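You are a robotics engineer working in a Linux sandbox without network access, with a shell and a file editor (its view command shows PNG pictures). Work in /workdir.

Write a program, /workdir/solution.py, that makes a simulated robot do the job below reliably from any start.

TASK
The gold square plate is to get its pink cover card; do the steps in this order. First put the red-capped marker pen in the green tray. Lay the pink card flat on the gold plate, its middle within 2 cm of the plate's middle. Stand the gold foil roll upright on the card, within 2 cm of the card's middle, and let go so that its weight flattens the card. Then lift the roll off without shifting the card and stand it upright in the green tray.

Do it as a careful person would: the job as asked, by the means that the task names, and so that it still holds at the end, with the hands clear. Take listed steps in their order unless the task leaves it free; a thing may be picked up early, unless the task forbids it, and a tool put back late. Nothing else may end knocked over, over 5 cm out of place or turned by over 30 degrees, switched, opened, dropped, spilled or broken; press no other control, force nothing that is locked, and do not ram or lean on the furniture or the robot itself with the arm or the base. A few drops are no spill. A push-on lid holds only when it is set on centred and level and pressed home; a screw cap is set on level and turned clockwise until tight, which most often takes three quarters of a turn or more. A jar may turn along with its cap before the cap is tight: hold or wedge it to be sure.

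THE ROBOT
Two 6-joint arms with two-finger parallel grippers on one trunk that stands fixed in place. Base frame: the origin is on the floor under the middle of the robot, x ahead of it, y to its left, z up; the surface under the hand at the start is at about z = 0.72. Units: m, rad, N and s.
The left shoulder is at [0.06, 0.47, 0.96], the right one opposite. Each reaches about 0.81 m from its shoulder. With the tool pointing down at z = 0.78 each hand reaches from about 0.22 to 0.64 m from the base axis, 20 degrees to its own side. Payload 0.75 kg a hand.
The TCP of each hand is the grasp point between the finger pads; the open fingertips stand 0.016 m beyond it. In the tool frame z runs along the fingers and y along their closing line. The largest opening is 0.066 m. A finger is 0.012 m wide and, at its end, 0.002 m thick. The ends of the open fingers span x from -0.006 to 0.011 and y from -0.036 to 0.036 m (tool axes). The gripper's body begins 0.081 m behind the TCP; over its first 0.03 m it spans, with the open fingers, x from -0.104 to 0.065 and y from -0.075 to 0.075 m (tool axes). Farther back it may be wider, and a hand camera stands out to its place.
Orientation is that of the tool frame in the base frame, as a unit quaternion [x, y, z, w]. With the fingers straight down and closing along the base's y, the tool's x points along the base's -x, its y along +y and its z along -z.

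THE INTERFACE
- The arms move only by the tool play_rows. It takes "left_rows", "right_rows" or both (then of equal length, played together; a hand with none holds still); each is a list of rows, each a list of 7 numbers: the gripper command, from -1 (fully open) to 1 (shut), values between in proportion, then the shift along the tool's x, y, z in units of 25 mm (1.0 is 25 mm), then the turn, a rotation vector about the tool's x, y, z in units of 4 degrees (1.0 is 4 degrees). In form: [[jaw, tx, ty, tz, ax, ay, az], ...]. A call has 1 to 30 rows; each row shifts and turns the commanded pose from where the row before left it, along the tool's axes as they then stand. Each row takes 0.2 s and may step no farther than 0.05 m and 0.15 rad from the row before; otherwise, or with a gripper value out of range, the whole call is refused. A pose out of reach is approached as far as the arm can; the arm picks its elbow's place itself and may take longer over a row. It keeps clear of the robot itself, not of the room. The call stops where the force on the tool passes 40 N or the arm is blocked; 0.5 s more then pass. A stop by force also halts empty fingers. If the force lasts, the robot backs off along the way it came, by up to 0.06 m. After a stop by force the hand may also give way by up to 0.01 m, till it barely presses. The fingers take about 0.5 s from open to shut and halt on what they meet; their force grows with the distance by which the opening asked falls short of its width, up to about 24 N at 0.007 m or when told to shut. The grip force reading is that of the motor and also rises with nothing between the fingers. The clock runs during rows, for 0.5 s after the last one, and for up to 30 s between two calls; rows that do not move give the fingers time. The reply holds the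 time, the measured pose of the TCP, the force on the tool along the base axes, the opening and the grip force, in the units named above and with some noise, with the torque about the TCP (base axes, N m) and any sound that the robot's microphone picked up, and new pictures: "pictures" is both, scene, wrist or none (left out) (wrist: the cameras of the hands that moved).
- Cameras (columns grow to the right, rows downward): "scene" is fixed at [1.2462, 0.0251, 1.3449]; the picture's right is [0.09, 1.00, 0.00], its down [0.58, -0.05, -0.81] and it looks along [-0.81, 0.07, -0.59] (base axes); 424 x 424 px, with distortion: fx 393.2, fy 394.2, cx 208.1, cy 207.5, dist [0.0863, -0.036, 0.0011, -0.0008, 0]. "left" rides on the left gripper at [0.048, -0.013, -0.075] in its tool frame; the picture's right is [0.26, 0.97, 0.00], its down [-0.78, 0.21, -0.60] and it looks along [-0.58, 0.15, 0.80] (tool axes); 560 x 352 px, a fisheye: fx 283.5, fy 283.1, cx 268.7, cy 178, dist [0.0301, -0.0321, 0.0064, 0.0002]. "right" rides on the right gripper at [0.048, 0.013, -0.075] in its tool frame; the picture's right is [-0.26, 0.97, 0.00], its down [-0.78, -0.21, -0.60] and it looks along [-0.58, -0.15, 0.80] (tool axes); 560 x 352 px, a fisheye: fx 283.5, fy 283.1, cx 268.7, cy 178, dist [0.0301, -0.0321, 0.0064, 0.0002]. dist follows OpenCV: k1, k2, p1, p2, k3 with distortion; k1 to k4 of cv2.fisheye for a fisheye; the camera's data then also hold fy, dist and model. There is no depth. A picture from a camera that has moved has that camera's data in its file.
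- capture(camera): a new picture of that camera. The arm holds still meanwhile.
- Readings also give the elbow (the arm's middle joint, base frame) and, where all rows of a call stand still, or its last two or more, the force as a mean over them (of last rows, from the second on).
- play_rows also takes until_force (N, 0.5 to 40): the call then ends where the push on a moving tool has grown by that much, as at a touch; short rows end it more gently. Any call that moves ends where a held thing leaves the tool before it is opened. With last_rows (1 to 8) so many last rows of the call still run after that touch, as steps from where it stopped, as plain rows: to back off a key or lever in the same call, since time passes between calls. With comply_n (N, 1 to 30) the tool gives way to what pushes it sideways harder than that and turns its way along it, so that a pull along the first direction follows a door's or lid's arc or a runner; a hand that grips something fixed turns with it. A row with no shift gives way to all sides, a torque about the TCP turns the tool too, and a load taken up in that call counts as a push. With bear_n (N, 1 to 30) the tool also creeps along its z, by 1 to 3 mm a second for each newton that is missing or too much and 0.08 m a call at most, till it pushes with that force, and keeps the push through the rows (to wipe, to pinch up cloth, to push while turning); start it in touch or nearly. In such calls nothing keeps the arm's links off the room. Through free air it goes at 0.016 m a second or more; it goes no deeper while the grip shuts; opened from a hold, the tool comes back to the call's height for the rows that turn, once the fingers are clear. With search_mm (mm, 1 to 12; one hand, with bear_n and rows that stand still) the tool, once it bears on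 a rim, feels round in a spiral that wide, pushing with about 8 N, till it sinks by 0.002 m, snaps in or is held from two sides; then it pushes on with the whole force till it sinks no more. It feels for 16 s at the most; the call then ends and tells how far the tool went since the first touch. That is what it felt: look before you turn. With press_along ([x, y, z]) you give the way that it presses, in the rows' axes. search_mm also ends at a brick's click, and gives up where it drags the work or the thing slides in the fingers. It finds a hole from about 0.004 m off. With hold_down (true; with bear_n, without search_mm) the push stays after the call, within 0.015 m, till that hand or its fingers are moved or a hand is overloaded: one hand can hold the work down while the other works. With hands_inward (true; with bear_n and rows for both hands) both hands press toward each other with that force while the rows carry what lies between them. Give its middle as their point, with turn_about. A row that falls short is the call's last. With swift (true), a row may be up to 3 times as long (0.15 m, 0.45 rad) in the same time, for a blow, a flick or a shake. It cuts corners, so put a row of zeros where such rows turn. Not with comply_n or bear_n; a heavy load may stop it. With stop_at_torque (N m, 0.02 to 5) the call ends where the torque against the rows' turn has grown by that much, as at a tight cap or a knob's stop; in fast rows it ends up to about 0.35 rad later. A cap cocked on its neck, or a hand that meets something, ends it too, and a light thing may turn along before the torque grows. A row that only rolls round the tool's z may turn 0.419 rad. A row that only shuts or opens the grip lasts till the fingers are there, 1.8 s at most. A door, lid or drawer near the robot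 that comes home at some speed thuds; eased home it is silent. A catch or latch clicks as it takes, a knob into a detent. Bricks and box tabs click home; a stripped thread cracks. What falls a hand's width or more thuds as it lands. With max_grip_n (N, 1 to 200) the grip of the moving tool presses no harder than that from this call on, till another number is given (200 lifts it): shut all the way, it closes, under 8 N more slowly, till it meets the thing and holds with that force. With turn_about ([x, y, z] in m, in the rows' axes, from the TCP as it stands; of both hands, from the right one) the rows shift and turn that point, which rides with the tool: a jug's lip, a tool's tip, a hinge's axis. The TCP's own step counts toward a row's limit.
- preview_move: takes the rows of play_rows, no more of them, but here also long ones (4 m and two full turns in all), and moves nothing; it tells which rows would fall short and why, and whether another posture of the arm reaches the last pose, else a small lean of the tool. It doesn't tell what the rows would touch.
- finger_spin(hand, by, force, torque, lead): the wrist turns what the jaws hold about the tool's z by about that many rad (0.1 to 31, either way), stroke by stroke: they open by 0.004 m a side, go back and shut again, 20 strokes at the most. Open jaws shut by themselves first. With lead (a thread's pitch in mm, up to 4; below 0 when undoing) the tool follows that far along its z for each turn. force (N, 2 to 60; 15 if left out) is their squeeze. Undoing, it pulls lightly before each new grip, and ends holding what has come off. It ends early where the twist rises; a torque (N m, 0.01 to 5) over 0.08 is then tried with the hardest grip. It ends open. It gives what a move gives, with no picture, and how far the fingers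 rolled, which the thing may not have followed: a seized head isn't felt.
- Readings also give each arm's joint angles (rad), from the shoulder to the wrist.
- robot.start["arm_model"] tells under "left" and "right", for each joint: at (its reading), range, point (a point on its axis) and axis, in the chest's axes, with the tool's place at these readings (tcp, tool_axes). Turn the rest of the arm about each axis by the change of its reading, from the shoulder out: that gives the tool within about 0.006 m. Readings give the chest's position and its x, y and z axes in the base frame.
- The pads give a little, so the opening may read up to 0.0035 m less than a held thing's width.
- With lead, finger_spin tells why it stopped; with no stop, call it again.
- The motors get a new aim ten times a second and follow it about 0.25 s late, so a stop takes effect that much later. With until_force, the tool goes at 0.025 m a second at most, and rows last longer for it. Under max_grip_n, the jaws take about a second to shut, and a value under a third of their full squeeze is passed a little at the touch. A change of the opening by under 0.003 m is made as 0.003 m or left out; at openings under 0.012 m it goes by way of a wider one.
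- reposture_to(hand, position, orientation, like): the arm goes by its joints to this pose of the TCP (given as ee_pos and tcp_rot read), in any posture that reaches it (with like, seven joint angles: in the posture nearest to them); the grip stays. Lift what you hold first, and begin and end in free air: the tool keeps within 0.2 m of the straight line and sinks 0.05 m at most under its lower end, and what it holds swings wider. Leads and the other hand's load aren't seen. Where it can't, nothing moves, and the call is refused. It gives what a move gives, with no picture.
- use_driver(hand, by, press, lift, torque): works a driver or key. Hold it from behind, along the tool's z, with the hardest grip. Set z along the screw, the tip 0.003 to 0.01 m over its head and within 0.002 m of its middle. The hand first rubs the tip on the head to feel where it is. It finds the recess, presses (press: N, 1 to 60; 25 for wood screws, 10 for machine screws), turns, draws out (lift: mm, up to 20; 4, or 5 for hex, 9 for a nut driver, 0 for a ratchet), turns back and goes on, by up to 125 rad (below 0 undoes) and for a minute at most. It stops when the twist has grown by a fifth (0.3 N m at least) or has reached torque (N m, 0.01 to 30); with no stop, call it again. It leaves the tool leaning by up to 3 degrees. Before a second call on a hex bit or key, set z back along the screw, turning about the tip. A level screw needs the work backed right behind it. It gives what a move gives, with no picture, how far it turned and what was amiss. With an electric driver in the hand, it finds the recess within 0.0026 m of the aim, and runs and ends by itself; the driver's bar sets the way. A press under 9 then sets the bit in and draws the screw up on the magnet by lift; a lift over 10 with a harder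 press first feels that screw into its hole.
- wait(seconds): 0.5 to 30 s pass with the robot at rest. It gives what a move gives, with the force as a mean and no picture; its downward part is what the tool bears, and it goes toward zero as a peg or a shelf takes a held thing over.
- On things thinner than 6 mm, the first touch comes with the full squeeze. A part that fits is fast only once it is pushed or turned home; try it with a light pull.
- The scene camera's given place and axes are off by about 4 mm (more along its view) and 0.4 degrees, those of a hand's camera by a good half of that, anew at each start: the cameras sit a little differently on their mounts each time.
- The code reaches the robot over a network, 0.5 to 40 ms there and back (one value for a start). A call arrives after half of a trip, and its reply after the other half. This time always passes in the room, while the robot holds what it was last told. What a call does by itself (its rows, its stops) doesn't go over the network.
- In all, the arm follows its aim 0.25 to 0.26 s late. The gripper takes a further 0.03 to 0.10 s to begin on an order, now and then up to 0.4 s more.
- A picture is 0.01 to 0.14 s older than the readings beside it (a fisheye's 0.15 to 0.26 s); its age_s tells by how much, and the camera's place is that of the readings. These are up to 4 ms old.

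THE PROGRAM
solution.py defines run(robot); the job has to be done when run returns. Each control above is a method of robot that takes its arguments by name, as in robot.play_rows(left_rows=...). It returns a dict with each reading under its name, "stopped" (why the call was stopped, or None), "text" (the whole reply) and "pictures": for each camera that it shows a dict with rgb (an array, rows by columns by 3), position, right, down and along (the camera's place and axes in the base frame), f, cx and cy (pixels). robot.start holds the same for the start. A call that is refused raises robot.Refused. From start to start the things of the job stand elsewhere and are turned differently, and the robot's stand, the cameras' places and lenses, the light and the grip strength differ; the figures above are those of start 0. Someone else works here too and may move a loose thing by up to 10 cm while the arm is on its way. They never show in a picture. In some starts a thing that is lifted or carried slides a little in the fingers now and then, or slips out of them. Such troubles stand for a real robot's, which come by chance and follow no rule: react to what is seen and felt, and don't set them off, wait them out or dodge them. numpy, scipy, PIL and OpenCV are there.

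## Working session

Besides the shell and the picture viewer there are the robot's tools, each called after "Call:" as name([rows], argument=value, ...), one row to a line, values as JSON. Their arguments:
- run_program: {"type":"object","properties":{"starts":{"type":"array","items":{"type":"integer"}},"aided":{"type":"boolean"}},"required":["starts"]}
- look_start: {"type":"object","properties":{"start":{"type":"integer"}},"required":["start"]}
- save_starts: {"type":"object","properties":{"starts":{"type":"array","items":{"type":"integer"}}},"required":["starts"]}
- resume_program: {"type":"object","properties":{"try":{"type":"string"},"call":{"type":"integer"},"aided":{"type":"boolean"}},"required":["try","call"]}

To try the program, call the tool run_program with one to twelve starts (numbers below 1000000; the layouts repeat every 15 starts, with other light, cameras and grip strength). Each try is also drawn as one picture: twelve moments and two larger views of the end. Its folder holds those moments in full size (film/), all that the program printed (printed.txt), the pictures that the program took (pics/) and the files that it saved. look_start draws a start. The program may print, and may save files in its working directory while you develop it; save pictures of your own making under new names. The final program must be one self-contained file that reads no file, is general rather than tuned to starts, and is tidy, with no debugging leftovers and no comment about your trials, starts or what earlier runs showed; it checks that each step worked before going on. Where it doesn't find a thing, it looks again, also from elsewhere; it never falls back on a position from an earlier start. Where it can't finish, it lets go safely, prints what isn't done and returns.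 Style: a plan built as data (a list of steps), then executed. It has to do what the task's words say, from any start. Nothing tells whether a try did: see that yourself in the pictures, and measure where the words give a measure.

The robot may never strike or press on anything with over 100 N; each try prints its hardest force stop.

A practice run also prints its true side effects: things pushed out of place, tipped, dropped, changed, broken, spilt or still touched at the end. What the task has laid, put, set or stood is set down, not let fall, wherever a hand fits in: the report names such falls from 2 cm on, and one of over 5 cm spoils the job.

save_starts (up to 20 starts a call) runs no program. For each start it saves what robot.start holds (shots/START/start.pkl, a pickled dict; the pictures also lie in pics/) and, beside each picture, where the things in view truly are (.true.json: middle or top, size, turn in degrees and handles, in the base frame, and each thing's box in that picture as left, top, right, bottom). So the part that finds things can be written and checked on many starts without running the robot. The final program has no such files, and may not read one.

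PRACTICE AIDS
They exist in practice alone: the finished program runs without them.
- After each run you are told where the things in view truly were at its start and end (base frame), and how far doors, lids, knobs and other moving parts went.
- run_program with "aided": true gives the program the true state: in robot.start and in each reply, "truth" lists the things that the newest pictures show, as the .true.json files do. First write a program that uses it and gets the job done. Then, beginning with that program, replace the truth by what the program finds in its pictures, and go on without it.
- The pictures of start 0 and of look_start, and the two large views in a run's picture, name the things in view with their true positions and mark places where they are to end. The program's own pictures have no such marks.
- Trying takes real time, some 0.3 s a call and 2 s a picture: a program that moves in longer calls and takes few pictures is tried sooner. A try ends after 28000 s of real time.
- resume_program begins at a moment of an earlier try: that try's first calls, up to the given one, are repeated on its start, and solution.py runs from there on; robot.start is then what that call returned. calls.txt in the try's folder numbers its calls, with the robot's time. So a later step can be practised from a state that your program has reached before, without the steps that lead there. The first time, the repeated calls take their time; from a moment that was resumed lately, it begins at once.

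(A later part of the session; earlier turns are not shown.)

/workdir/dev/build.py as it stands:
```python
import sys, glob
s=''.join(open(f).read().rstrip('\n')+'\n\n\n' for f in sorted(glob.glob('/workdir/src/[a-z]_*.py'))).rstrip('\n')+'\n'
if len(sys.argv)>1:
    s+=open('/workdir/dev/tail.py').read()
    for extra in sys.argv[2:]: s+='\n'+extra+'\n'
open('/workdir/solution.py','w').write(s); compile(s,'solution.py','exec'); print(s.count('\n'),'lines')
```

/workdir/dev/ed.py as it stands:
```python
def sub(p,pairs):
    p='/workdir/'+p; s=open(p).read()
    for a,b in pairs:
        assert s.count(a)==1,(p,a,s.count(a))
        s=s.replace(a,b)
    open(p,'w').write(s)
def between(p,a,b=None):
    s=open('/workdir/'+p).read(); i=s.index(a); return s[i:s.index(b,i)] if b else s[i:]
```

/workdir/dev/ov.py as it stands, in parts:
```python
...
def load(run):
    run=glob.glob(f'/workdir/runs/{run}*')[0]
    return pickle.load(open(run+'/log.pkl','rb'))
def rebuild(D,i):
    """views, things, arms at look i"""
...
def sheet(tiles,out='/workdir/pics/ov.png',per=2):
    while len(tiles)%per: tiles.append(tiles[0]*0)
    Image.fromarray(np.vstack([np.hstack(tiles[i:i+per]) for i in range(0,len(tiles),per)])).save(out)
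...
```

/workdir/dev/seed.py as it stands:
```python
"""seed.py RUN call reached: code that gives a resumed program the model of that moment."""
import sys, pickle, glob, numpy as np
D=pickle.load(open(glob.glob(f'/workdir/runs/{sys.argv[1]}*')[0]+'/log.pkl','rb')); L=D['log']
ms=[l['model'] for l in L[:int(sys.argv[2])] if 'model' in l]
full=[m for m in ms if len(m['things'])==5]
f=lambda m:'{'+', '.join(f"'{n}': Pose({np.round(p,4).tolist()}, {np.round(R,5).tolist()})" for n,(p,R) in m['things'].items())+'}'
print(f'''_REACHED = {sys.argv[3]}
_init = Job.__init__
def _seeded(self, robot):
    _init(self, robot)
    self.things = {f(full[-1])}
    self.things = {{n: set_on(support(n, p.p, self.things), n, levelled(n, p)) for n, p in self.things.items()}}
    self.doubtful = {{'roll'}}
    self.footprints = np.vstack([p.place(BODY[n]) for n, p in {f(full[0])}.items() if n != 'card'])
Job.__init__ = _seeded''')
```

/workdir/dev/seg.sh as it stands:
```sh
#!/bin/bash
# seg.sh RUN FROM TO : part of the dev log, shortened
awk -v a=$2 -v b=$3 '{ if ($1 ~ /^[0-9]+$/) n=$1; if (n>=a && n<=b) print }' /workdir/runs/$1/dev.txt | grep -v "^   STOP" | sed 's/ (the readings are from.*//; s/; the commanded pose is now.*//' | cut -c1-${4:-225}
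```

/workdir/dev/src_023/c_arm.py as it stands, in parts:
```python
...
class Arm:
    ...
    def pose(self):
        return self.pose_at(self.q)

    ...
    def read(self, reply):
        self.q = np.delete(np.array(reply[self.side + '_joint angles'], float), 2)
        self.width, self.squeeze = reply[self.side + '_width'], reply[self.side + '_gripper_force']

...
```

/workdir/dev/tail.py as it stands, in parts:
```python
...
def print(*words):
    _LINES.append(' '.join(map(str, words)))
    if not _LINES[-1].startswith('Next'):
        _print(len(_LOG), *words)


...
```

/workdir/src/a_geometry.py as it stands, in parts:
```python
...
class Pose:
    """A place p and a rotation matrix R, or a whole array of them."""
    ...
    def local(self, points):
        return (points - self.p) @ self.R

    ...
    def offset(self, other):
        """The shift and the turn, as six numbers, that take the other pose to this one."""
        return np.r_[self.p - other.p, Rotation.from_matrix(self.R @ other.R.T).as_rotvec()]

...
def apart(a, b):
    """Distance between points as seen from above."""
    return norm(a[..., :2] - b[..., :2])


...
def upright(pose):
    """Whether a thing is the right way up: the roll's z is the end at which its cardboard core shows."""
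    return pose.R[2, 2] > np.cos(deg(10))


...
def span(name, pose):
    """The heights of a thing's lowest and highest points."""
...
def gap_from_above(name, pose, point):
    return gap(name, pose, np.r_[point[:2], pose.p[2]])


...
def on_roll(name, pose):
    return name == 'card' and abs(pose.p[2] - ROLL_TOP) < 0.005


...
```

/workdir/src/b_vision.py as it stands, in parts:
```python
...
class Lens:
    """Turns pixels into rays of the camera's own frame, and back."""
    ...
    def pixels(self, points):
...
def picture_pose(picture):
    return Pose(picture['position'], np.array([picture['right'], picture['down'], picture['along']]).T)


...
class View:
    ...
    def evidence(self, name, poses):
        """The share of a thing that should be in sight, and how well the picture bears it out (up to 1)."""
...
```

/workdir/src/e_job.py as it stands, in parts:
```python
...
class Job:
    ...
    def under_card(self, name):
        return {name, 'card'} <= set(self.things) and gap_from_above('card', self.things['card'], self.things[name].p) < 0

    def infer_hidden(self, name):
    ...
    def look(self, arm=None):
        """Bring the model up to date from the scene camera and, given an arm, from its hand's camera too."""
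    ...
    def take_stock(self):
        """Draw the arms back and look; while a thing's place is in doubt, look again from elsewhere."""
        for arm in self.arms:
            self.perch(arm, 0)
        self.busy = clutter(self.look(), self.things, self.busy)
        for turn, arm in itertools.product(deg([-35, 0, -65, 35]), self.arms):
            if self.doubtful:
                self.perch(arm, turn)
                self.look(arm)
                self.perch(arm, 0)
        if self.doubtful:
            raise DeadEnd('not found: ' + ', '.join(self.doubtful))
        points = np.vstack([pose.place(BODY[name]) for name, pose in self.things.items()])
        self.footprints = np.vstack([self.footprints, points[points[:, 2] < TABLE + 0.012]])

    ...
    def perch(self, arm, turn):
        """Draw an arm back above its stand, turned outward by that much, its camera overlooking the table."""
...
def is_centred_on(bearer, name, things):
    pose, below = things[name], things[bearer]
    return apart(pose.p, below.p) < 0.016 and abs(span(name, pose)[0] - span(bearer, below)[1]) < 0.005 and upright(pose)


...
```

View /workdir/runs/026_start58/film.png

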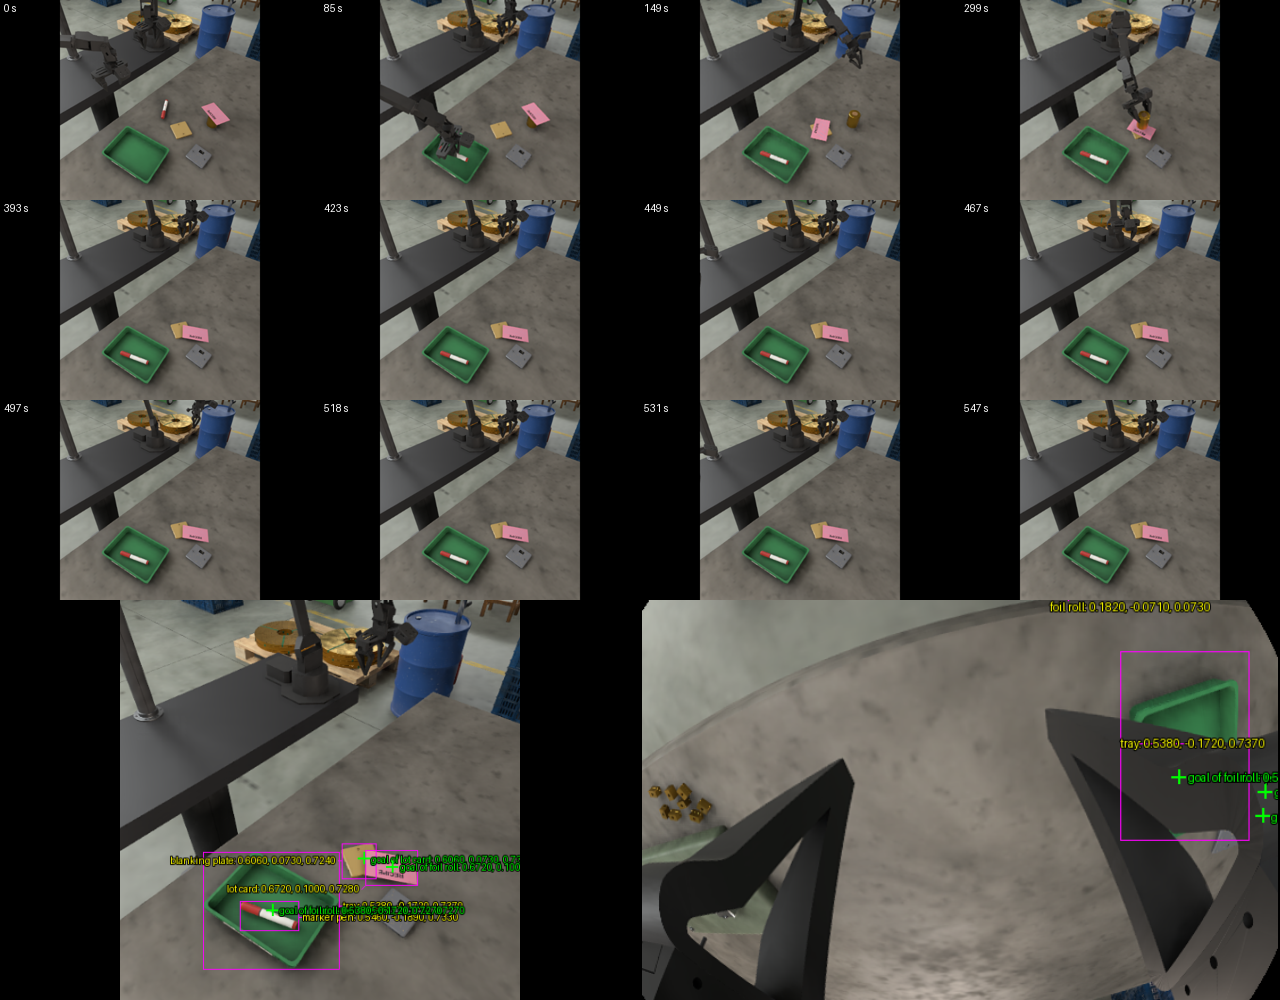

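```bash
cd /workdir && dev/seg.sh 023_start35 138 152 230; dev/seg.sh 023_start58 122 135 230;  dev/seg.sh 023_start58 258 272 230; ls runs/013_start0 runs/014_start0 runs/015_start0; tail -3 runs/013_start0/calls.txt; head -5 runs/015_start0/dev.txt | cut -c1-200
```

```text
  138 189.4 look 0.2s tray[5,-5,1] card[7,-5,0] roll[5,-7,-1] plate[7,-6,1] pen[5,-7,0] | left off [ 3.3 -8.   2.7] [-2.8  0.2  3.2] loc [-0.7 -0.7  1.1]
  139 191.2 jaw 0 -> 55.2/33.6
  140 192.7 move left to [497. 120. 821.] err [ 1.6 -3.2  6. ] [-0.7 -0.2  0.1] w 55.2/33.0 play [16. -2. 60. 11.]
  142 192.7 look 0.6s tray[5,-5,1] card[6,-6,0] roll![6,-6,-3] plate[7,-6,1] pen[5,-7,0] | left off [ 2.8 -7.3 -0.6] [-2.8  0.3  3. ] loc [-1.  -0.2 -1.9] | slid [-0.1  0.1  0.1] [-0.1 -0.1  0.1] tilt 1
  143 196.7 travel 0.0s left to [454. -15. 809.] dip 60 err [ 1.6 -5.5  7.9] [-1.3 -0.7 -0.2] q [1.01, 0.89, 1.07, -0.53, 0.86, 1.06] w 0.0
the left arm stopped: stopped in row 11 (left hand): the held thing left the tool
  144 197.8 jaw 12 -> 12.1/0.0
  145 204.1 travel 0.0s left to [ 310.  470. 1000.] dip 90 err [-0.3 -2.   7.2] [-1.3 -2.1 -0.3] q [-0.02, -0.38, 2.13, 0.0, 1.36, -0.09] w 12.1
  147 205.4 look 0.4s tray[5,-5,1] card[6,-6,0] roll[6,-3,0] plate[7,-6,1] pen[5,-7,0]
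Next: stand the roll in the tray
  149 214.7 travel 0.0s right to [ 460. -115.  825.] dip 63 err [-1.   1.2 -0.7] [-0.1  0.   0.1] q [0.67, 0.61, 1.57, 0.38, 0.65, 1.8] w 65.6
  151 214.7 look 0.3s tray[5,-5,1] card[6,-6,0] roll[5,-4,0] plate[7,-6,1] pen[5,-7,0] | right off [ 9.4 -6.1  7.2] [ 3.6  1.1 -5.3] loc [-0.3  0.8  0.8]
  123 173.6 look 0.3s tray[-5,3,1] card[-5,-1,0] roll[-6,1,0] plate[-5,0,1] pen[-4,1,0] | left off [-10.7  -7.8  -1.2] [ 1.8 -0.6 -2.4] loc [-1.2  0.2  2.3]
  124 175.7 jaw 0 -> 54.9/32.7
  125 177.2 move left to [693. 217. 808.] err [0.6 0.3 2.4] [ 0.1 -0.4  0. ] w 54.9/32.9 play [21.  7. 62. 19.]
  127 177.2 look 0.7s tray[-5,3,1] card[-5,-2,0] roll![-5,0,-1] plate[-5,0,1] pen[-4,1,0] | left off [-10.6  -7.6  -3. ] [ 1.6 -0.6 -2.3] loc [-1.2  0.3  0.7] | slid [ 0.8  0.2 -0.2] [-0.1  1.5 -0.1] tilt 0
  128 179.8 travel 0.0s left to [597.  74. 820.] dip 35 err [54.6 63.7  8.6] [-0.2 -1.5 11.9] q [0.34, 0.98, 1.06, 1.21, 0.62, -1.58] w 0.0
the left arm stopped: stopped in row 5 (left hand): the held thing left the tool
  129 181.0 jaw 12 -> 12.0/0.1
  131 190.7 travel 0.0s left to [ 310.  470. 1000.] dip 90 err [-2.6 -0.2  8.2] [-1.2 -2.5  0. ] q [-0.04, -0.36, 2.12, 0.06, 1.32, -0.03] w 12.0
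  133 192.0 look 0.4s tray[-5,3,1] card[-8,5,-9] roll[-4,-1,0] plate[-2,4,1] pen[-4,1,0]
Next: lay the card on the plate
  135 204.4 travel 0.0s left to [558. 149. 809.] dip 42 err [ 6.9 -1.9 19.2] [-0.9 -1.8  0. ] q [0.76, 0.78, 1.4, -1.11, 0.72, 2.27] w 66.1
  258 404.5 look 0.5s tray[-5,2,1] card[-5,0,0] roll![-3,3,1] plate[-6,-1,1] pen[-4,1,0] | left off [-5.5  1.3 -3.1] [ 1.4 -0.5 -2.1] loc [1.7 2.2 0.2] | slid [-0.9  0.1  0.5] [ 0.   0.8 -0.2] tilt 90
  260 413.7 travel 0.0s left to [604.  82. 810.] dip 24 err [ 0.9 -2.   7.1] [-0.1 -0.5  0.2] q [0.82, 1.03, 1.13, -1.55, 0.75, 2.02] w 53.8
  262 413.7 look 0.6s tray[-5,2,1] card[-5,0,0] roll![-4,0,2] plate[-6,-1,1] pen[-4,1,0] | left off [-5.6 -6.8  4. ] [ 1.6 -1.8 -0.7] loc [-1.5 -1.  -1.3] | slid [-0.9  0.2 -0.5] [-0.3  1.8  0.1] tilt 179
  263 415.9 move left to [605.  83. 796.] err [-1.  -0.4  0.4] [ 0.3 -0.1  0.1] w 53.8/28.6 play [-9. -4. 33.  6.]
  264 417.8 move left to [605.  83. 780.] err [ 1.4 -0.7  5.1] [-0.1 -0.5 -0.1] w 53.8/29.2 play [-9. -4. 33.  6.]
  266 422.3 move left to [552.  81. 821.] err [ -1.4   3.5 -10.3] [0.7 0.5 0.6] w 65.8/0.1 play [-13.  -1.  18.   9.]
  268 422.3 look 0.3s tray[-6,1,1] card[-5,0,0] roll[-3,1,0] plate[-5,-1,1] pen[-4,1,0] | left off [-4.4 -7.8  4.1] [ 1.3 -2.3 -0.7] loc [-0.8 -0.5 -1.7]
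  270 435.3 travel 0.0s left to [ 310.  470. 1000.] dip 90 err [-2.  -0.7  1.3] [-1.2 -0.9 -0.4] q [-0.03, -0.34, 2.12, 0.06, 1.34, -0.04] w 65.8
  271 435.3 look 0.1s tray[-5,3,1] card[-5,-1,0] roll[-4,0,0] plate[-5,-1,1] pen[-4,1,0]
Next: stand the roll in the tray
runs/013_start0:
calls.txt
dev.txt
film
film.png
log.pkl
printed.txt
solution.py

runs/014_start0:
calls.txt
dev.txt
film
film.png
log.pkl
pics
printed.txt
solution.py

runs/015_start0:
calls.txt
dev.txt
film
film.png
log.pkl
pics
printed.txt
solution.py
176 249.7 s reposture_to
177 255.8 s play_rows
178 257.2 s play_rows
    1   0.0 look 0.7s plate[5,4,1] tray[7,6,1] card[4,5,0] roll[9,6,0] pen[6,5,0]
Next: stand the roll in the tray
    3 271.0 travel 0.0s left to [499.  52. 821.] dip 59 err [-0.2 -0.3 -3.7] [0.2 0.3 0.2] q [0.69, 0.76, 1.32, 0.42, 0.6, 2.74] w 66.0
    5 271.0 look 0.3s plate[6,5,0] tray[7,6,1] card[5,6,0] roll[7,4,0] pen[6,5,0] | left off [ 9.3 10.5  2.1] [-2.5  1.6  4.3] loc [ 0.   0.4 -0.4]
    6 272.8 move left to [497.  50. 821.] err [-1.1  3.1 -6.6] [ 0.7  0.2 -0.3] w 66.0/0.2 play [ 9. -4. 38. 11.]
```

```bash
cd /workdir && python3 dev/build.py dev "$(python3 dev/seed.py 023_start58 271 3)"
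```

```text
1724 lines
```

Call:
resume_program(try="023_start58", call=271, aided=true)

```text
start 58: the program ran to its end; ended at 534 s after 67 calls; force stops 0; side effects: none; picture: runs/027_start58/film.png
truly, at the start (base frame, m): marker pen middle [0.452, 0.122, 0.729], turned -59.0 degrees; tray middle [0.538, -0.172, 0.737], turned 9.0 degrees; lot card middle [0.699, 0.213, 0.804], turned 156.0 degrees; blanking plate middle [0.605, 0.073, 0.724], turned -29.0 degrees; foil roll middle [0.699, 0.213, 0.761], turned 156.0 degrees
truly, at the end (base frame, m): marker pen middle [0.546, -0.189, 0.733], turned -159.0 degrees; tray middle [0.538, -0.172, 0.737], turned 9.0 degrees; lot card middle [0.614, 0.083, 0.73], turned -145.0 degrees; blanking plate middle [0.604, 0.073, 0.724], turned -32.0 degrees; foil roll middle [0.466, -0.16, 0.765], turned -140.0 degrees
65 The job is done.
```

```bash
cd /workdir && dev/seg.sh 027_start58 0 70 250 | grep -v " move "
```

```text
    1   0.0 look 0.1s tray[-5,2,1] card[-5,-1,0] roll[-5,-1,0] plate[-5,-1,0] pen[-4,1,0]
Next: stand the roll in the tray
    3 448.1 travel 0.0s left to [543.  81. 841.] dip 36 err [-3.1 -2.1  4.7] [-0.3 -0.  -0.4] q [0.88, 0.78, 1.38, -1.26, 0.71, 1.79] w 66.1
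    5 448.1 look 0.3s tray[-6,1,1] card[-5,0,0] roll[-3,1,0] plate[-5,-1,1] pen[-4,1,0] | left off [-2.6 -4.8  3.3] [ 1.9 -1.4 -0.4] loc [-0.2 -0.3 -0.2]
    8 449.6 look 0.3s tray[-5,1,1] card[-6,0,0] roll[-4,0,0] plate[-5,0,1] pen[-4,1,0] | left off [-3.5 -6.4  3.1] [ 2.1 -1.5 -0.2] loc [-0.4 -0.5 -0.2]
   11 451.6 look 0.3s tray[-6,1,1] card[-5,0,0] roll[-4,0,0] plate[-5,0,1] pen[-4,1,0] | left off [-3.3 -5.5  2. ] [ 2.2 -1.7 -0. ] loc [-0.  -0.1 -0.5]
   14 453.9 look 0.3s tray[-5,2,1] card[-6,0,0] roll[-5,0,0] plate[-5,0,0] pen[-4,1,0] | left off [-4.6 -4.3  1.7] [ 2.2 -1.7  0.1] loc [-0.2  0.3 -0.3]
   15 455.8 jaw 0 -> 54.6/33.3
   18 457.3 look 0.6s tray[-5,2,1] card[-6,0,0] roll![-5,1,1] plate[-5,0,0] pen[-4,1,0] | left off [-5.  -4.7  2. ] [ 2.2 -1.6  0.1] loc [-0.3 -0.  -0. ] | slid [-0.   0.1 -0.1] [ 0.3  0.8 -0.3] tilt 179
   20 465.5 travel 0.0s left to [456.  45. 777.] dip 55 err [0.6 1.9 1.5] [ 0.1 -0.5 -0.5] q [0.61, 0.91, 1.21, 0.76, 0.91, 1.5] w 54.6
   22 465.5 look 0.6s tray[-5,2,1] card[-5,0,0] roll![-5,1,0] plate[-5,0,0] pen[-4,1,0] | left off [-9.6 -1.  -4.3] [ 1.5 -0.1 -2.2] loc [0.6 0.9 0.1] | slid [ 0.2  0.  -0.6] [ 0.2  0.4 -0.2] tilt 91
   30 475.8 look 0.3s tray[-5,2,1] card[-3,0,0] roll[-5,-6,1] plate[-5,0,1] pen[-4,1,0] | left off [-7.4 -0.4 -4.3] [ 1.5 -0.  -2.1] loc [1.4 1.  0.1]
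   32 483.9 travel 0.0s left to [ 310.  470. 1000.] dip 90 err [-0.2  1.8  8.7] [-0.2 -1.6  0.5] q [-0.02, -0.36, 2.12, 0.04, 1.34, -0.01] w 66.1
   33 483.9 look 0.1s tray[-5,2,1] card[-5,0,0] roll[0,-1,1] plate[-5,0,1] pen[-4,1,0]
Next: stand the roll in the tray
   35 493.9 travel 0.0s right to [455. -24. 826.] dip 65 err [ 0.   0.1 -2.9] [ 0.1  0.1 -0.1] q [0.78, 0.77, 1.25, 0.32, 0.76, 2.43] w 65.5
   37 493.9 look 0.3s tray[-5,1,1] card[-5,0,0] roll[-4,3,1] plate[-5,0,1] pen[-4,1,0] | right off [-2.4  2.1  3.1] [ 1.2  2.1 -3.3] loc [-0.2  0.1  0.2]
   40 495.6 look 0.3s tray[-5,2,1] card[-3,1,0] roll[-4,2,1] plate[-5,0,1] pen[-5,0,0] | right off [-1.6  2.   2.6] [ 1.1  2.3 -3.6] loc [-0.1  0.   0.1]
   43 497.8 look 0.3s tray[-5,1,1] card[-3,0,0] roll[-3,3,1] plate[-5,0,0] pen[-4,1,0] | right off [-3.1  1.3  2.6] [ 1.2  2.2 -3.5] loc [-0.7 -0.2  0.1]
   46 500.3 look 0.3s tray[-5,1,1] card[-4,0,0] roll[-5,3,1] plate[-5,0,1] pen[-4,1,0] | right off [-4.6  0.9  2.6] [ 1.4  2.2 -3.5] loc [-1.3 -0.3  0.2]
   49 503.9 jaw 0 -> 53.8/32.7
   52 505.4 look 0.6s tray[-5,1,1] card[-4,0,0] roll![-4,2,0] plate[-5,0,0] pen[-4,1,0] | right off [-5.2 -0.   1.8] [ 1.5  1.8 -3.3] loc [-1.2 -0.8 -0.3] | slid [-0.8  0.1  0.4] [-0.1  0.2  0.2] tilt 89
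   54 514.3 travel 0.0s right to [ 455. -162.  803.] dip 24 err [-0.8  2.6  4. ] [ 1.1  0.5 -0. ] q [1.03, 0.9, 1.45, -1.22, 1.31, 2.26] w 53.5
   56 514.3 look 0.8s tray[-4,2,1] card[-5,0,0] roll![-4,2,-2] plate[-5,0,0] pen[-3,1,0] | right off [-6.9  0.4 -2.4] [ 2.5 -0.8 -1.3] loc [-0.6  1.1 -0.1] | slid [-0.6  0.1  3.9] [-0.4 -1.1  0.7] tilt 1
   62 522.9 look 0.3s tray[-5,2,1] card[-5,0,0] roll[-3,2,0] plate[-5,0,0] pen[-3,1,0] | right off [-7.1  1.7 -1.7] [ 2.3 -0.7 -1.2] loc [-0.6  1.7  0.4]
   64 533.5 travel 0.0s right to [ 310. -470. 1000.] dip 90 err [ 2.4 -1.2  5.2] [-0.1 -1.2 -0.2] q [-0.01, -0.33, 2.09, -0.01, 1.36, -0.06] w 65.5
   65 533.5 look 0.1s tray[-5,3,1] card[-5,0,0] roll[-4,2,1] plate[-5,0,0] pen[-4,1,0]
The job is done.
```

View /workdir/runs/027_start58/film.png

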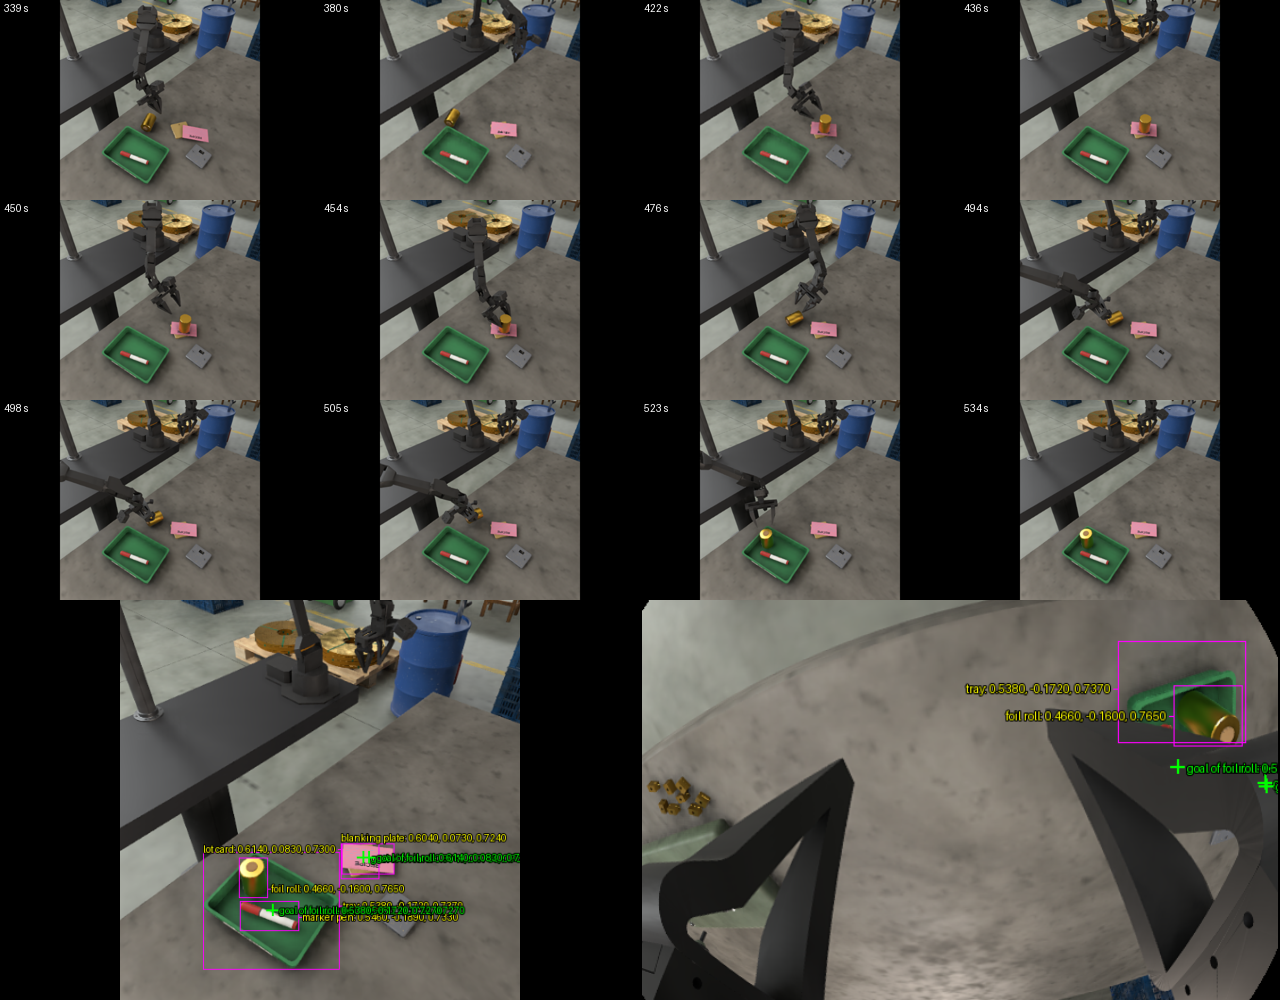

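```bash
cd /workdir && cat > dev/t_stock.py <<'EOF'
exec(open('/workdir/dev/ov.py').read().split("if __name__")[0])
n=0
for run in sys.argv[1:]:
    run=os.path.basename(run)
    if not os.path.exists(f'/workdir/runs/{run}/log.pkl'): continue
    D=load(run); L=D['log']
    for i,l in enumerate(L,1):
        if 'model' not in l or l['kw']['camera']!='scene': continue
        views,things,arms,arm=rebuild(D,i); v=views[0][0]; n+=1
        for name in things:
            if name=='plate' and gap_from_above('card',things['card'],things['plate'].p)<0 or name=='roll' and on_roll('card',things['card']): continue
            a,b=v.evidence(name,things)
            if a<0.3 or b<0.72: print(run,i,name,round(a,2),round(b,2),'doubt' if name in l['model']['doubtful'] else '',flush=True)
print(n)
EOF
python3 dev/t_stock.py runs/016* runs/026* runs/027* > /tmp/s1.txt & python3 dev/t_stock.py runs/017* runs/023* > /tmp/s2.txt; wait; cat /tmp/s1.txt /tmp/s2.txt
```

```text
016_start19 71 pen 0.93 0.64 
016_start19 102 pen 1.0 0.65 
016_start19 131 pen 0.96 0.66 
016_start19 164 pen 0.86 0.64 doubt
026_start58 3 card 1.0 0.08 
026_start58 26 roll 1.0 0.0 doubt
026_start58 26 plate 1.0 0.64 
026_start58 55 roll 1.0 0.0 doubt
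026_start58 55 plate 1.0 0.63 
026_start58 84 roll 1.0 0.0 doubt
026_start58 84 plate 1.0 0.63 
026_start58 113 roll 1.0 0.0 doubt
026_start58 113 plate 1.0 0.63 
73
023_start37 66 pen 1.0 0.71 
023_start37 99 pen 1.0 0.7 
023_start37 127 pen 1.0 0.7 
023_start37 163 pen 1.0 0.7 
023_start37 195 pen 0.5 0.45 
023_start45 120 roll 1.0 0.69 
023_start45 187 roll 0.99 0.37 
023_start58 229 plate 1.0 0.64 
023_start60 63 pen 0.96 0.58 
023_start60 102 pen 0.96 0.59 
023_start60 133 pen 0.97 0.61 
023_start60 160 pen 0.97 0.58 
023_start60 186 pen 0.97 0.57 
023_start60 222 pen 0.95 0.55 
165
```

```bash
cd /workdir && cat > /tmp/e2.py <<'EOF'
exec(open('/workdir/dev/ed.py').read())
sub('src/e_job.py',[
('''        """Draw the arms back and look; while a thing's place is in doubt, look again from elsewhere."""
        for arm in self.arms:
            self.perch(arm, 0)
''','''        """Draw the arms back and look; while a thing's place is in doubt, look again, then from elsewhere."""
        for arm in self.arms:
            self.perch(arm, 0)
        if self.doubtful:
            self.look()
'''),
('''        return {name, 'card'} <= set(self.things) and gap_from_above('card', self.things['card'], self.things[name].p) < 0
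''','''        things = self.things
        return name in things and 'card' in things and gap_from_above('card', things['card'], things[name].p) < 0
'''),
('''    return apart(pose.p, below.p) < 0.016 and abs(span(name, pose)[0] - span(bearer, below)[1]) < 0.005 and upright(pose)
''','''    borne = abs(span(name, pose)[0] - span(bearer, below)[1]) < 0.005
    return borne and upright(pose) and apart(pose.p, below.p) < 0.016
'''),
])
EOF
python3 /tmp/e2.py && python3 dev/build.py dev && awk 'length>120{print FILENAME":"FNR": "length}' src/*.py
```

```text
1718 lines
```

Call:
run_program(starts=[100,101,102,103,104,105,106,107,108,109,110,111])

```text
start 100: the program ran to its end; ended at 232 s after 169 calls; force stops 0; side effects: none; picture: runs/028_start100/film.png
truly, at the start (base frame, m): marker pen middle [0.405, -0.099, 0.729], turned 60.0 degrees; tray middle [0.643, -0.22, 0.737], turned -1.0 degrees; lot card middle [0.735, 0.286, 0.804], turned 166.0 degrees; blanking plate middle [0.526, 0.122, 0.724], turned -126.0 degrees; foil roll middle [0.735, 0.286, 0.761], turned 166.0 degrees
truly, at the end (base frame, m): marker pen middle [0.608, -0.221, 0.734], turned 44.0 degrees; tray middle [0.643, -0.22, 0.737], turned -1.0 degrees; lot card middle [0.528, 0.119, 0.73], turned 140.0 degrees; blanking plate middle [0.526, 0.122, 0.724], turned -126.0 degrees; foil roll middle [0.68, -0.239, 0.765], turned 51.0 degrees
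14 the pen is no longer where it was
169 The job is done.

start 101: the program ran to its end; ended at 275 s after 195 calls; force stops 0; side effects: none; picture: runs/028_start101/film.png
truly, at the start (base frame, m): marker pen middle [0.36, 0.281, 0.729], turned 80.0 degrees; tray middle [0.449, -0.201, 0.737], turned 6.0 degrees; lot card middle [0.647, 0.26, 0.804], turned -63.0 degrees; blanking plate middle [0.536, 0.241, 0.724], turned 91.0 degrees; foil roll middle [0.647, 0.26, 0.761], turned -63.0 degrees; dusty plate middle [0.689, 0.15, 0.724], turned 180.0 degrees
truly, at the end (base frame, m): marker pen middle [0.463, -0.183, 0.733], turned -9.0 degrees; tray middle [0.449, -0.201, 0.737], turned 6.0 degrees; lot card middle [0.536, 0.239, 0.73], turned -68.0 degrees; blanking plate middle [0.536, 0.241, 0.724], turned 91.0 degrees; foil roll middle [0.399, -0.224, 0.765], turned 175.0 degrees
195 The job is done.

start 102: the program ran to its end; ended at 173 s after 124 calls; force stops 0; side effects: none; picture: runs/028_start102/film.png
truly, at the start (base frame, m): marker pen middle [0.258, 0.036, 0.729], turned 125.0 degrees; tray middle [0.59, 0.027, 0.737], turned 90.0 degrees; lot card middle [0.328, 0.281, 0.804], turned 59.0 degrees; blanking plate middle [0.347, 0.103, 0.724], turned 84.0 degrees; foil roll middle [0.328, 0.281, 0.761], turned 59.0 degrees; dusty plate middle [0.536, 0.313, 0.724], turned -135.0 degrees
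truly, at the end (base frame, m): marker pen middle [0.569, -0.01, 0.733], turned 59.0 degrees; tray middle [0.587, 0.025, 0.737], turned 89.0 degrees; lot card middle [0.349, 0.102, 0.73], turned 48.0 degrees; blanking plate middle [0.347, 0.103, 0.724], turned 84.0 degrees; foil roll middle [0.57, 0.097, 0.765], turned 118.0 degrees; dusty plate middle [0.536, 0.313, 0.724], turned -135.0 degrees
124 The job is done.

start 103: the program ran to its end; ended at 278 s after 194 calls; force stops 0; side effects: none; picture: runs/028_start103/film.png
truly, at the start (base frame, m): marker pen middle [0.452, 0.122, 0.729], turned -59.0 degrees; tray middle [0.538, -0.172, 0.737], turned 9.0 degrees; lot card middle [0.699, 0.213, 0.804], turned 156.0 degrees; blanking plate middle [0.605, 0.073, 0.724], turned -29.0 degrees; foil roll middle [0.699, 0.213, 0.761], turned 156.0 degrees
truly, at the end (base frame, m): marker pen middle [0.554, -0.152, 0.733], turned -6.0 degrees; tray middle [0.538, -0.172, 0.737], turned 9.0 degrees; lot card middle [0.606, 0.071, 0.73], turned 118.0 degrees; blanking plate middle [0.605, 0.073, 0.724], turned -29.0 degrees; foil roll middle [0.489, -0.197, 0.765], turned 103.0 degrees
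194 The job is done.

start 104: the program ran to its end; ended at 183 s after 133 calls; force stops 0; side effects: none; picture: runs/028_start104/film.png
truly, at the start (base frame, m): marker pen middle [0.24, 0.511, 0.729], turned 132.0 degrees; tray middle [0.639, 0.467, 0.737], turned -7.0 degrees; lot card middle [0.28, 0.765, 0.804], turned -31.0 degrees; blanking plate middle [0.351, 0.536, 0.724], turned 67.0 degrees; foil roll middle [0.28, 0.765, 0.761], turned -31.0 degrees
truly, at the end (base frame, m): marker pen middle [0.604, 0.471, 0.734], turned 36.0 degrees; tray middle [0.642, 0.464, 0.737], turned -7.0 degrees; lot card middle [0.349, 0.535, 0.73], turned -50.0 degrees; blanking plate middle [0.351, 0.536, 0.724], turned 67.0 degrees; foil roll middle [0.678, 0.44, 0.765], turned -144.0 degrees; dusty plate middle [0.486, 0.698, 0.724], turned -135.0 degrees
14 the pen is no longer where it was
133 The job is done.

start 105: the program ran to its end; ended at 282 s after 189 calls; force stops 0; side effects: none; picture: runs/028_start105/film.png
truly, at the start (base frame, m): marker pen middle [0.412, 0.123, 0.729], turned -124.0 degrees; tray middle [0.675, -0.142, 0.737], turned 137.0 degrees; lot card middle [0.684, 0.324, 0.804], turned -85.0 degrees; blanking plate middle [0.612, 0.085, 0.724], turned 34.0 degrees; foil roll middle [0.684, 0.324, 0.761], turned -85.0 degrees
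truly, at the end (base frame, m): marker pen middle [0.649, -0.115, 0.733], turned -178.0 degrees; tray middle [0.674, -0.142, 0.737], turned 137.0 degrees; lot card middle [0.609, 0.082, 0.73], turned -81.0 degrees; blanking plate middle [0.612, 0.085, 0.724], turned 34.0 degrees; foil roll middle [0.687, -0.181, 0.765], turned -161.0 degrees
146 the roll is no longer where it was
189 The job is done.

start 106: the program ran to its end; ended at 192 s after 134 calls; force stops 0; side effects: none; picture: runs/028_start106/film.png
truly, at the start (base frame, m): marker pen middle [0.362, 0.117, 0.729], turned -68.0 degrees; tray middle [0.471, -0.122, 0.737], turned -7.0 degrees; lot card middle [0.638, 0.27, 0.804], turned 158.0 degrees; blanking plate middle [0.488, 0.234, 0.724], turned -63.0 degrees; foil roll middle [0.638, 0.27, 0.761], turned 158.0 degrees
truly, at the end (base frame, m): marker pen middle [0.455, -0.102, 0.733], turned -22.0 degrees; tray middle [0.471, -0.122, 0.737], turned -7.0 degrees; lot card middle [0.49, 0.232, 0.73], turned 124.0 degrees; blanking plate middle [0.488, 0.234, 0.724], turned -63.0 degrees; foil roll middle [0.419, -0.141, 0.765], turned -162.0 degrees
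134 The job is done.

start 107: the program ran to its end; ended at 223 s after 164 calls; force stops 0; side effects: none; picture: runs/028_start107/film.png
truly, at the start (base frame, m): marker pen middle [0.404, -0.026, 0.729], turned 108.0 degrees; tray middle [0.614, -0.218, 0.737], turned 94.0 degrees; lot card middle [0.369, 0.222, 0.804], turned 66.0 degrees; blanking plate middle [0.581, 0.085, 0.724], turned 60.0 degrees; foil roll middle [0.369, 0.222, 0.761], turned 66.0 degrees
truly, at the end (base frame, m): marker pen middle [0.6, -0.239, 0.733], turned 78.0 degrees; tray middle [0.614, -0.218, 0.737], turned 94.0 degrees; lot card middle [0.582, 0.085, 0.73], turned 96.0 degrees; blanking plate middle [0.581, 0.085, 0.724], turned 60.0 degrees; foil roll middle [0.637, -0.289, 0.765], turned -18.0 degrees
69 the roll is no longer where it was
164 The job is done.

start 108: the program ran to its end; ended at 227 s after 171 calls; force stops 0; side effects: none; picture: runs/028_start108/film.png
truly, at the start (base frame, m): marker pen middle [0.432, 0.061, 0.729], turned -77.0 degrees; tray middle [0.618, -0.148, 0.737], turned -70.0 degrees; lot card middle [0.652, 0.302, 0.804], turned -34.0 degrees; blanking plate middle [0.58, 0.181, 0.724], turned 118.0 degrees; foil roll middle [0.652, 0.302, 0.761], turned -34.0 degrees
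truly, at the end (base frame, m): marker pen middle [0.634, -0.142, 0.733], turned -85.0 degrees; tray middle [0.617, -0.148, 0.737], turned -70.0 degrees; lot card middle [0.583, 0.178, 0.73], turned -48.0 degrees; blanking plate middle [0.58, 0.181, 0.724], turned 118.0 degrees; foil roll middle [0.583, -0.103, 0.765], turned -93.0 degrees
15 the pen is no longer where it was
171 The job is done.

start 109: the program ran to its end; ended at 256 s after 173 calls; force stops 0; side effects: none; picture: runs/028_start109/film.png
truly, at the start (base frame, m): marker pen middle [0.552, 0.132, 0.729], turned 28.0 degrees; tray middle [0.451, -0.213, 0.737], turned -1.0 degrees; lot card middle [0.728, 0.325, 0.804], turned -121.0 degrees; blanking plate middle [0.545, -0.017, 0.724], turned 89.0 degrees; foil roll middle [0.728, 0.325, 0.761], turned -121.0 degrees
truly, at the end (base frame, m): marker pen middle [0.468, -0.19, 0.734], turned 163.0 degrees; tray middle [0.451, -0.213, 0.737], turned -1.0 degrees; lot card middle [0.549, -0.01, 0.73], turned -162.0 degrees; blanking plate middle [0.545, -0.017, 0.724], turned 89.0 degrees; foil roll middle [0.399, -0.229, 0.765], turned 140.0 degrees
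14 the pen is no longer where it was
173 The job is done.

start 110: the program ran to its end; ended at 289 s after 215 calls; force stops 0; side effects: none; picture: runs/028_start110/film.png
truly, at the start (base frame, m): marker pen middle [0.506, 0.268, 0.729], turned -133.0 degrees; tray middle [0.601, -0.199, 0.737], turned -34.0 degrees; lot card middle [0.596, 0.418, 0.804], turned 143.0 degrees; blanking plate middle [0.491, 0.129, 0.724], turned 31.0 degrees; foil roll middle [0.596, 0.418, 0.761], turned 143.0 degrees
truly, at the end (base frame, m): marker pen middle [0.577, -0.206, 0.734], turned 147.0 degrees; tray middle [0.601, -0.199, 0.737], turned -35.0 degrees; lot card middle [0.491, 0.129, 0.73], turned 108.0 degrees; blanking plate middle [0.491, 0.129, 0.724], turned 31.0 degrees; foil roll middle [0.561, -0.132, 0.765], turned 96.0 degrees
14 the pen is no longer where it was
215 The job is done.

start 111: the program ran to its end; ended at 212 s after 158 calls; force stops 0; side effects: none; picture: runs/028_start111/film.png
truly, at the start (base frame, m): marker pen middle [0.408, -0.048, 0.729], turned -113.0 degrees; tray middle [0.518, -0.307, 0.737], turned -97.0 degrees; lot card middle [0.67, 0.182, 0.804], turned -66.0 degrees; blanking plate middle [0.531, 0.067, 0.724], turned -131.0 degrees; foil roll middle [0.67, 0.182, 0.761], turned -66.0 degrees
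truly, at the end (base frame, m): marker pen middle [0.501, -0.287, 0.733], turned -112.0 degrees; tray middle [0.518, -0.307, 0.737], turned -97.0 degrees; lot card middle [0.531, 0.067, 0.73], turned -76.0 degrees; blanking plate middle [0.531, 0.067, 0.724], turned -131.0 degrees; foil roll middle [0.53, -0.364, 0.765], turned -146.0 degrees
158 The job is done.
```

```bash
cd /workdir && cat > dev/mid.py <<'EOF'
"""mid.py runs/...: the scene picture at the stock-taking at which the roll stood on the card, cropped, with the measured offset."""
exec(open('/workdir/dev/ov.py').read().split("if __name__")[0])
tiles=[]
for run in sys.argv[1:]:
    run=os.path.basename(run); D=load(run); L=D['log']; best=None
    for i,l in enumerate(L,1):
        if 'model' in l and l['kw']['camera']=='scene' and len(l['model']['things'])==5:
            t={n:Pose(*p) for n,p in l['model']['things'].items()}
            if t['card'].p[2]<0.75 and apart(t['roll'].p,t['card'].p)<0.04: best=(i,t,l['reply']['pictures']['scene'])
    if not best: print(run,'none'); continue
    i,t,pic=best; last={n:Pose(*p) for n,p in [l for l in L if 'model' in l][-1]['model']['things'].items()}
    print(run,i,'roll-card %.1f card-plate %.1f card shift after %.1f'%(1e3*apart(t['roll'].p,t['card'].p),1e3*apart(t['plate'].p,t['card'].p),1e3*apart(last['card'].p,t['card'].p)))
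    u,v=Lens(pic).pixels(picture_pose(pic).local(t['card'].p[None]+[0,0,0.02]))[0].astype(int)
    im=np.pad((255*(pic['rgb']/255)**0.7).astype(np.uint8),((50,50),(50,50),(0,0)))[v:v+100,u:u+100]
    im=cv2.resize(im,None,fx=3,fy=3,interpolation=cv2.INTER_CUBIC); cv2.putText(im,run[4:],(5,20),0,0.6,(255,255,0),2); tiles.append(im)
sheet(tiles,'/workdir/pics/mid.png',4)
EOF
python3 dev/mid.py runs/028*; python3 dev/slips.py runs/028* 2>&1 | tail -20
```

```text
028_start100 113 roll-card 4.4 card-plate 3.4 card shift after 0.3
028_start101 132 roll-card 2.3 card-plate 3.9 card shift after 1.4
028_start102 94 roll-card 1.3 card-plate 1.6 card shift after 1.0
028_start103 137 roll-card 3.9 card-plate 2.8 card shift after 1.4
028_start104 103 roll-card 2.8 card-plate 3.0 card shift after 0.4
028_start105 104 roll-card 3.8 card-plate 5.4 card shift after 0.6
028_start106 103 roll-card 4.3 card-plate 3.1 card shift after 0.8
028_start107 103 roll-card 4.7 card-plate 1.1 card shift after 0.5
028_start108 116 roll-card 5.4 card-plate 3.8 card shift after 0.6
028_start109 139 roll-card 2.8 card-plate 8.6 card shift after 0.6
028_start110 153 roll-card 5.2 card-plate 1.6 card shift after 1.2
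028_start111 102 roll-card 1.5 card-plate 1.9 card shift after 1.7
== 028_start100
Traceback (most recent call last):
  File "/workdir/dev/slips.py", line 17, in <module>
    n=min((n for n in('card','roll','pen') if N[n] in T),key=lambda n:abs(r[side+'_width']-{'card':.0014,'roll':.055,'pen':.016}[n]))
ValueError: min() iterable argument is empty
```

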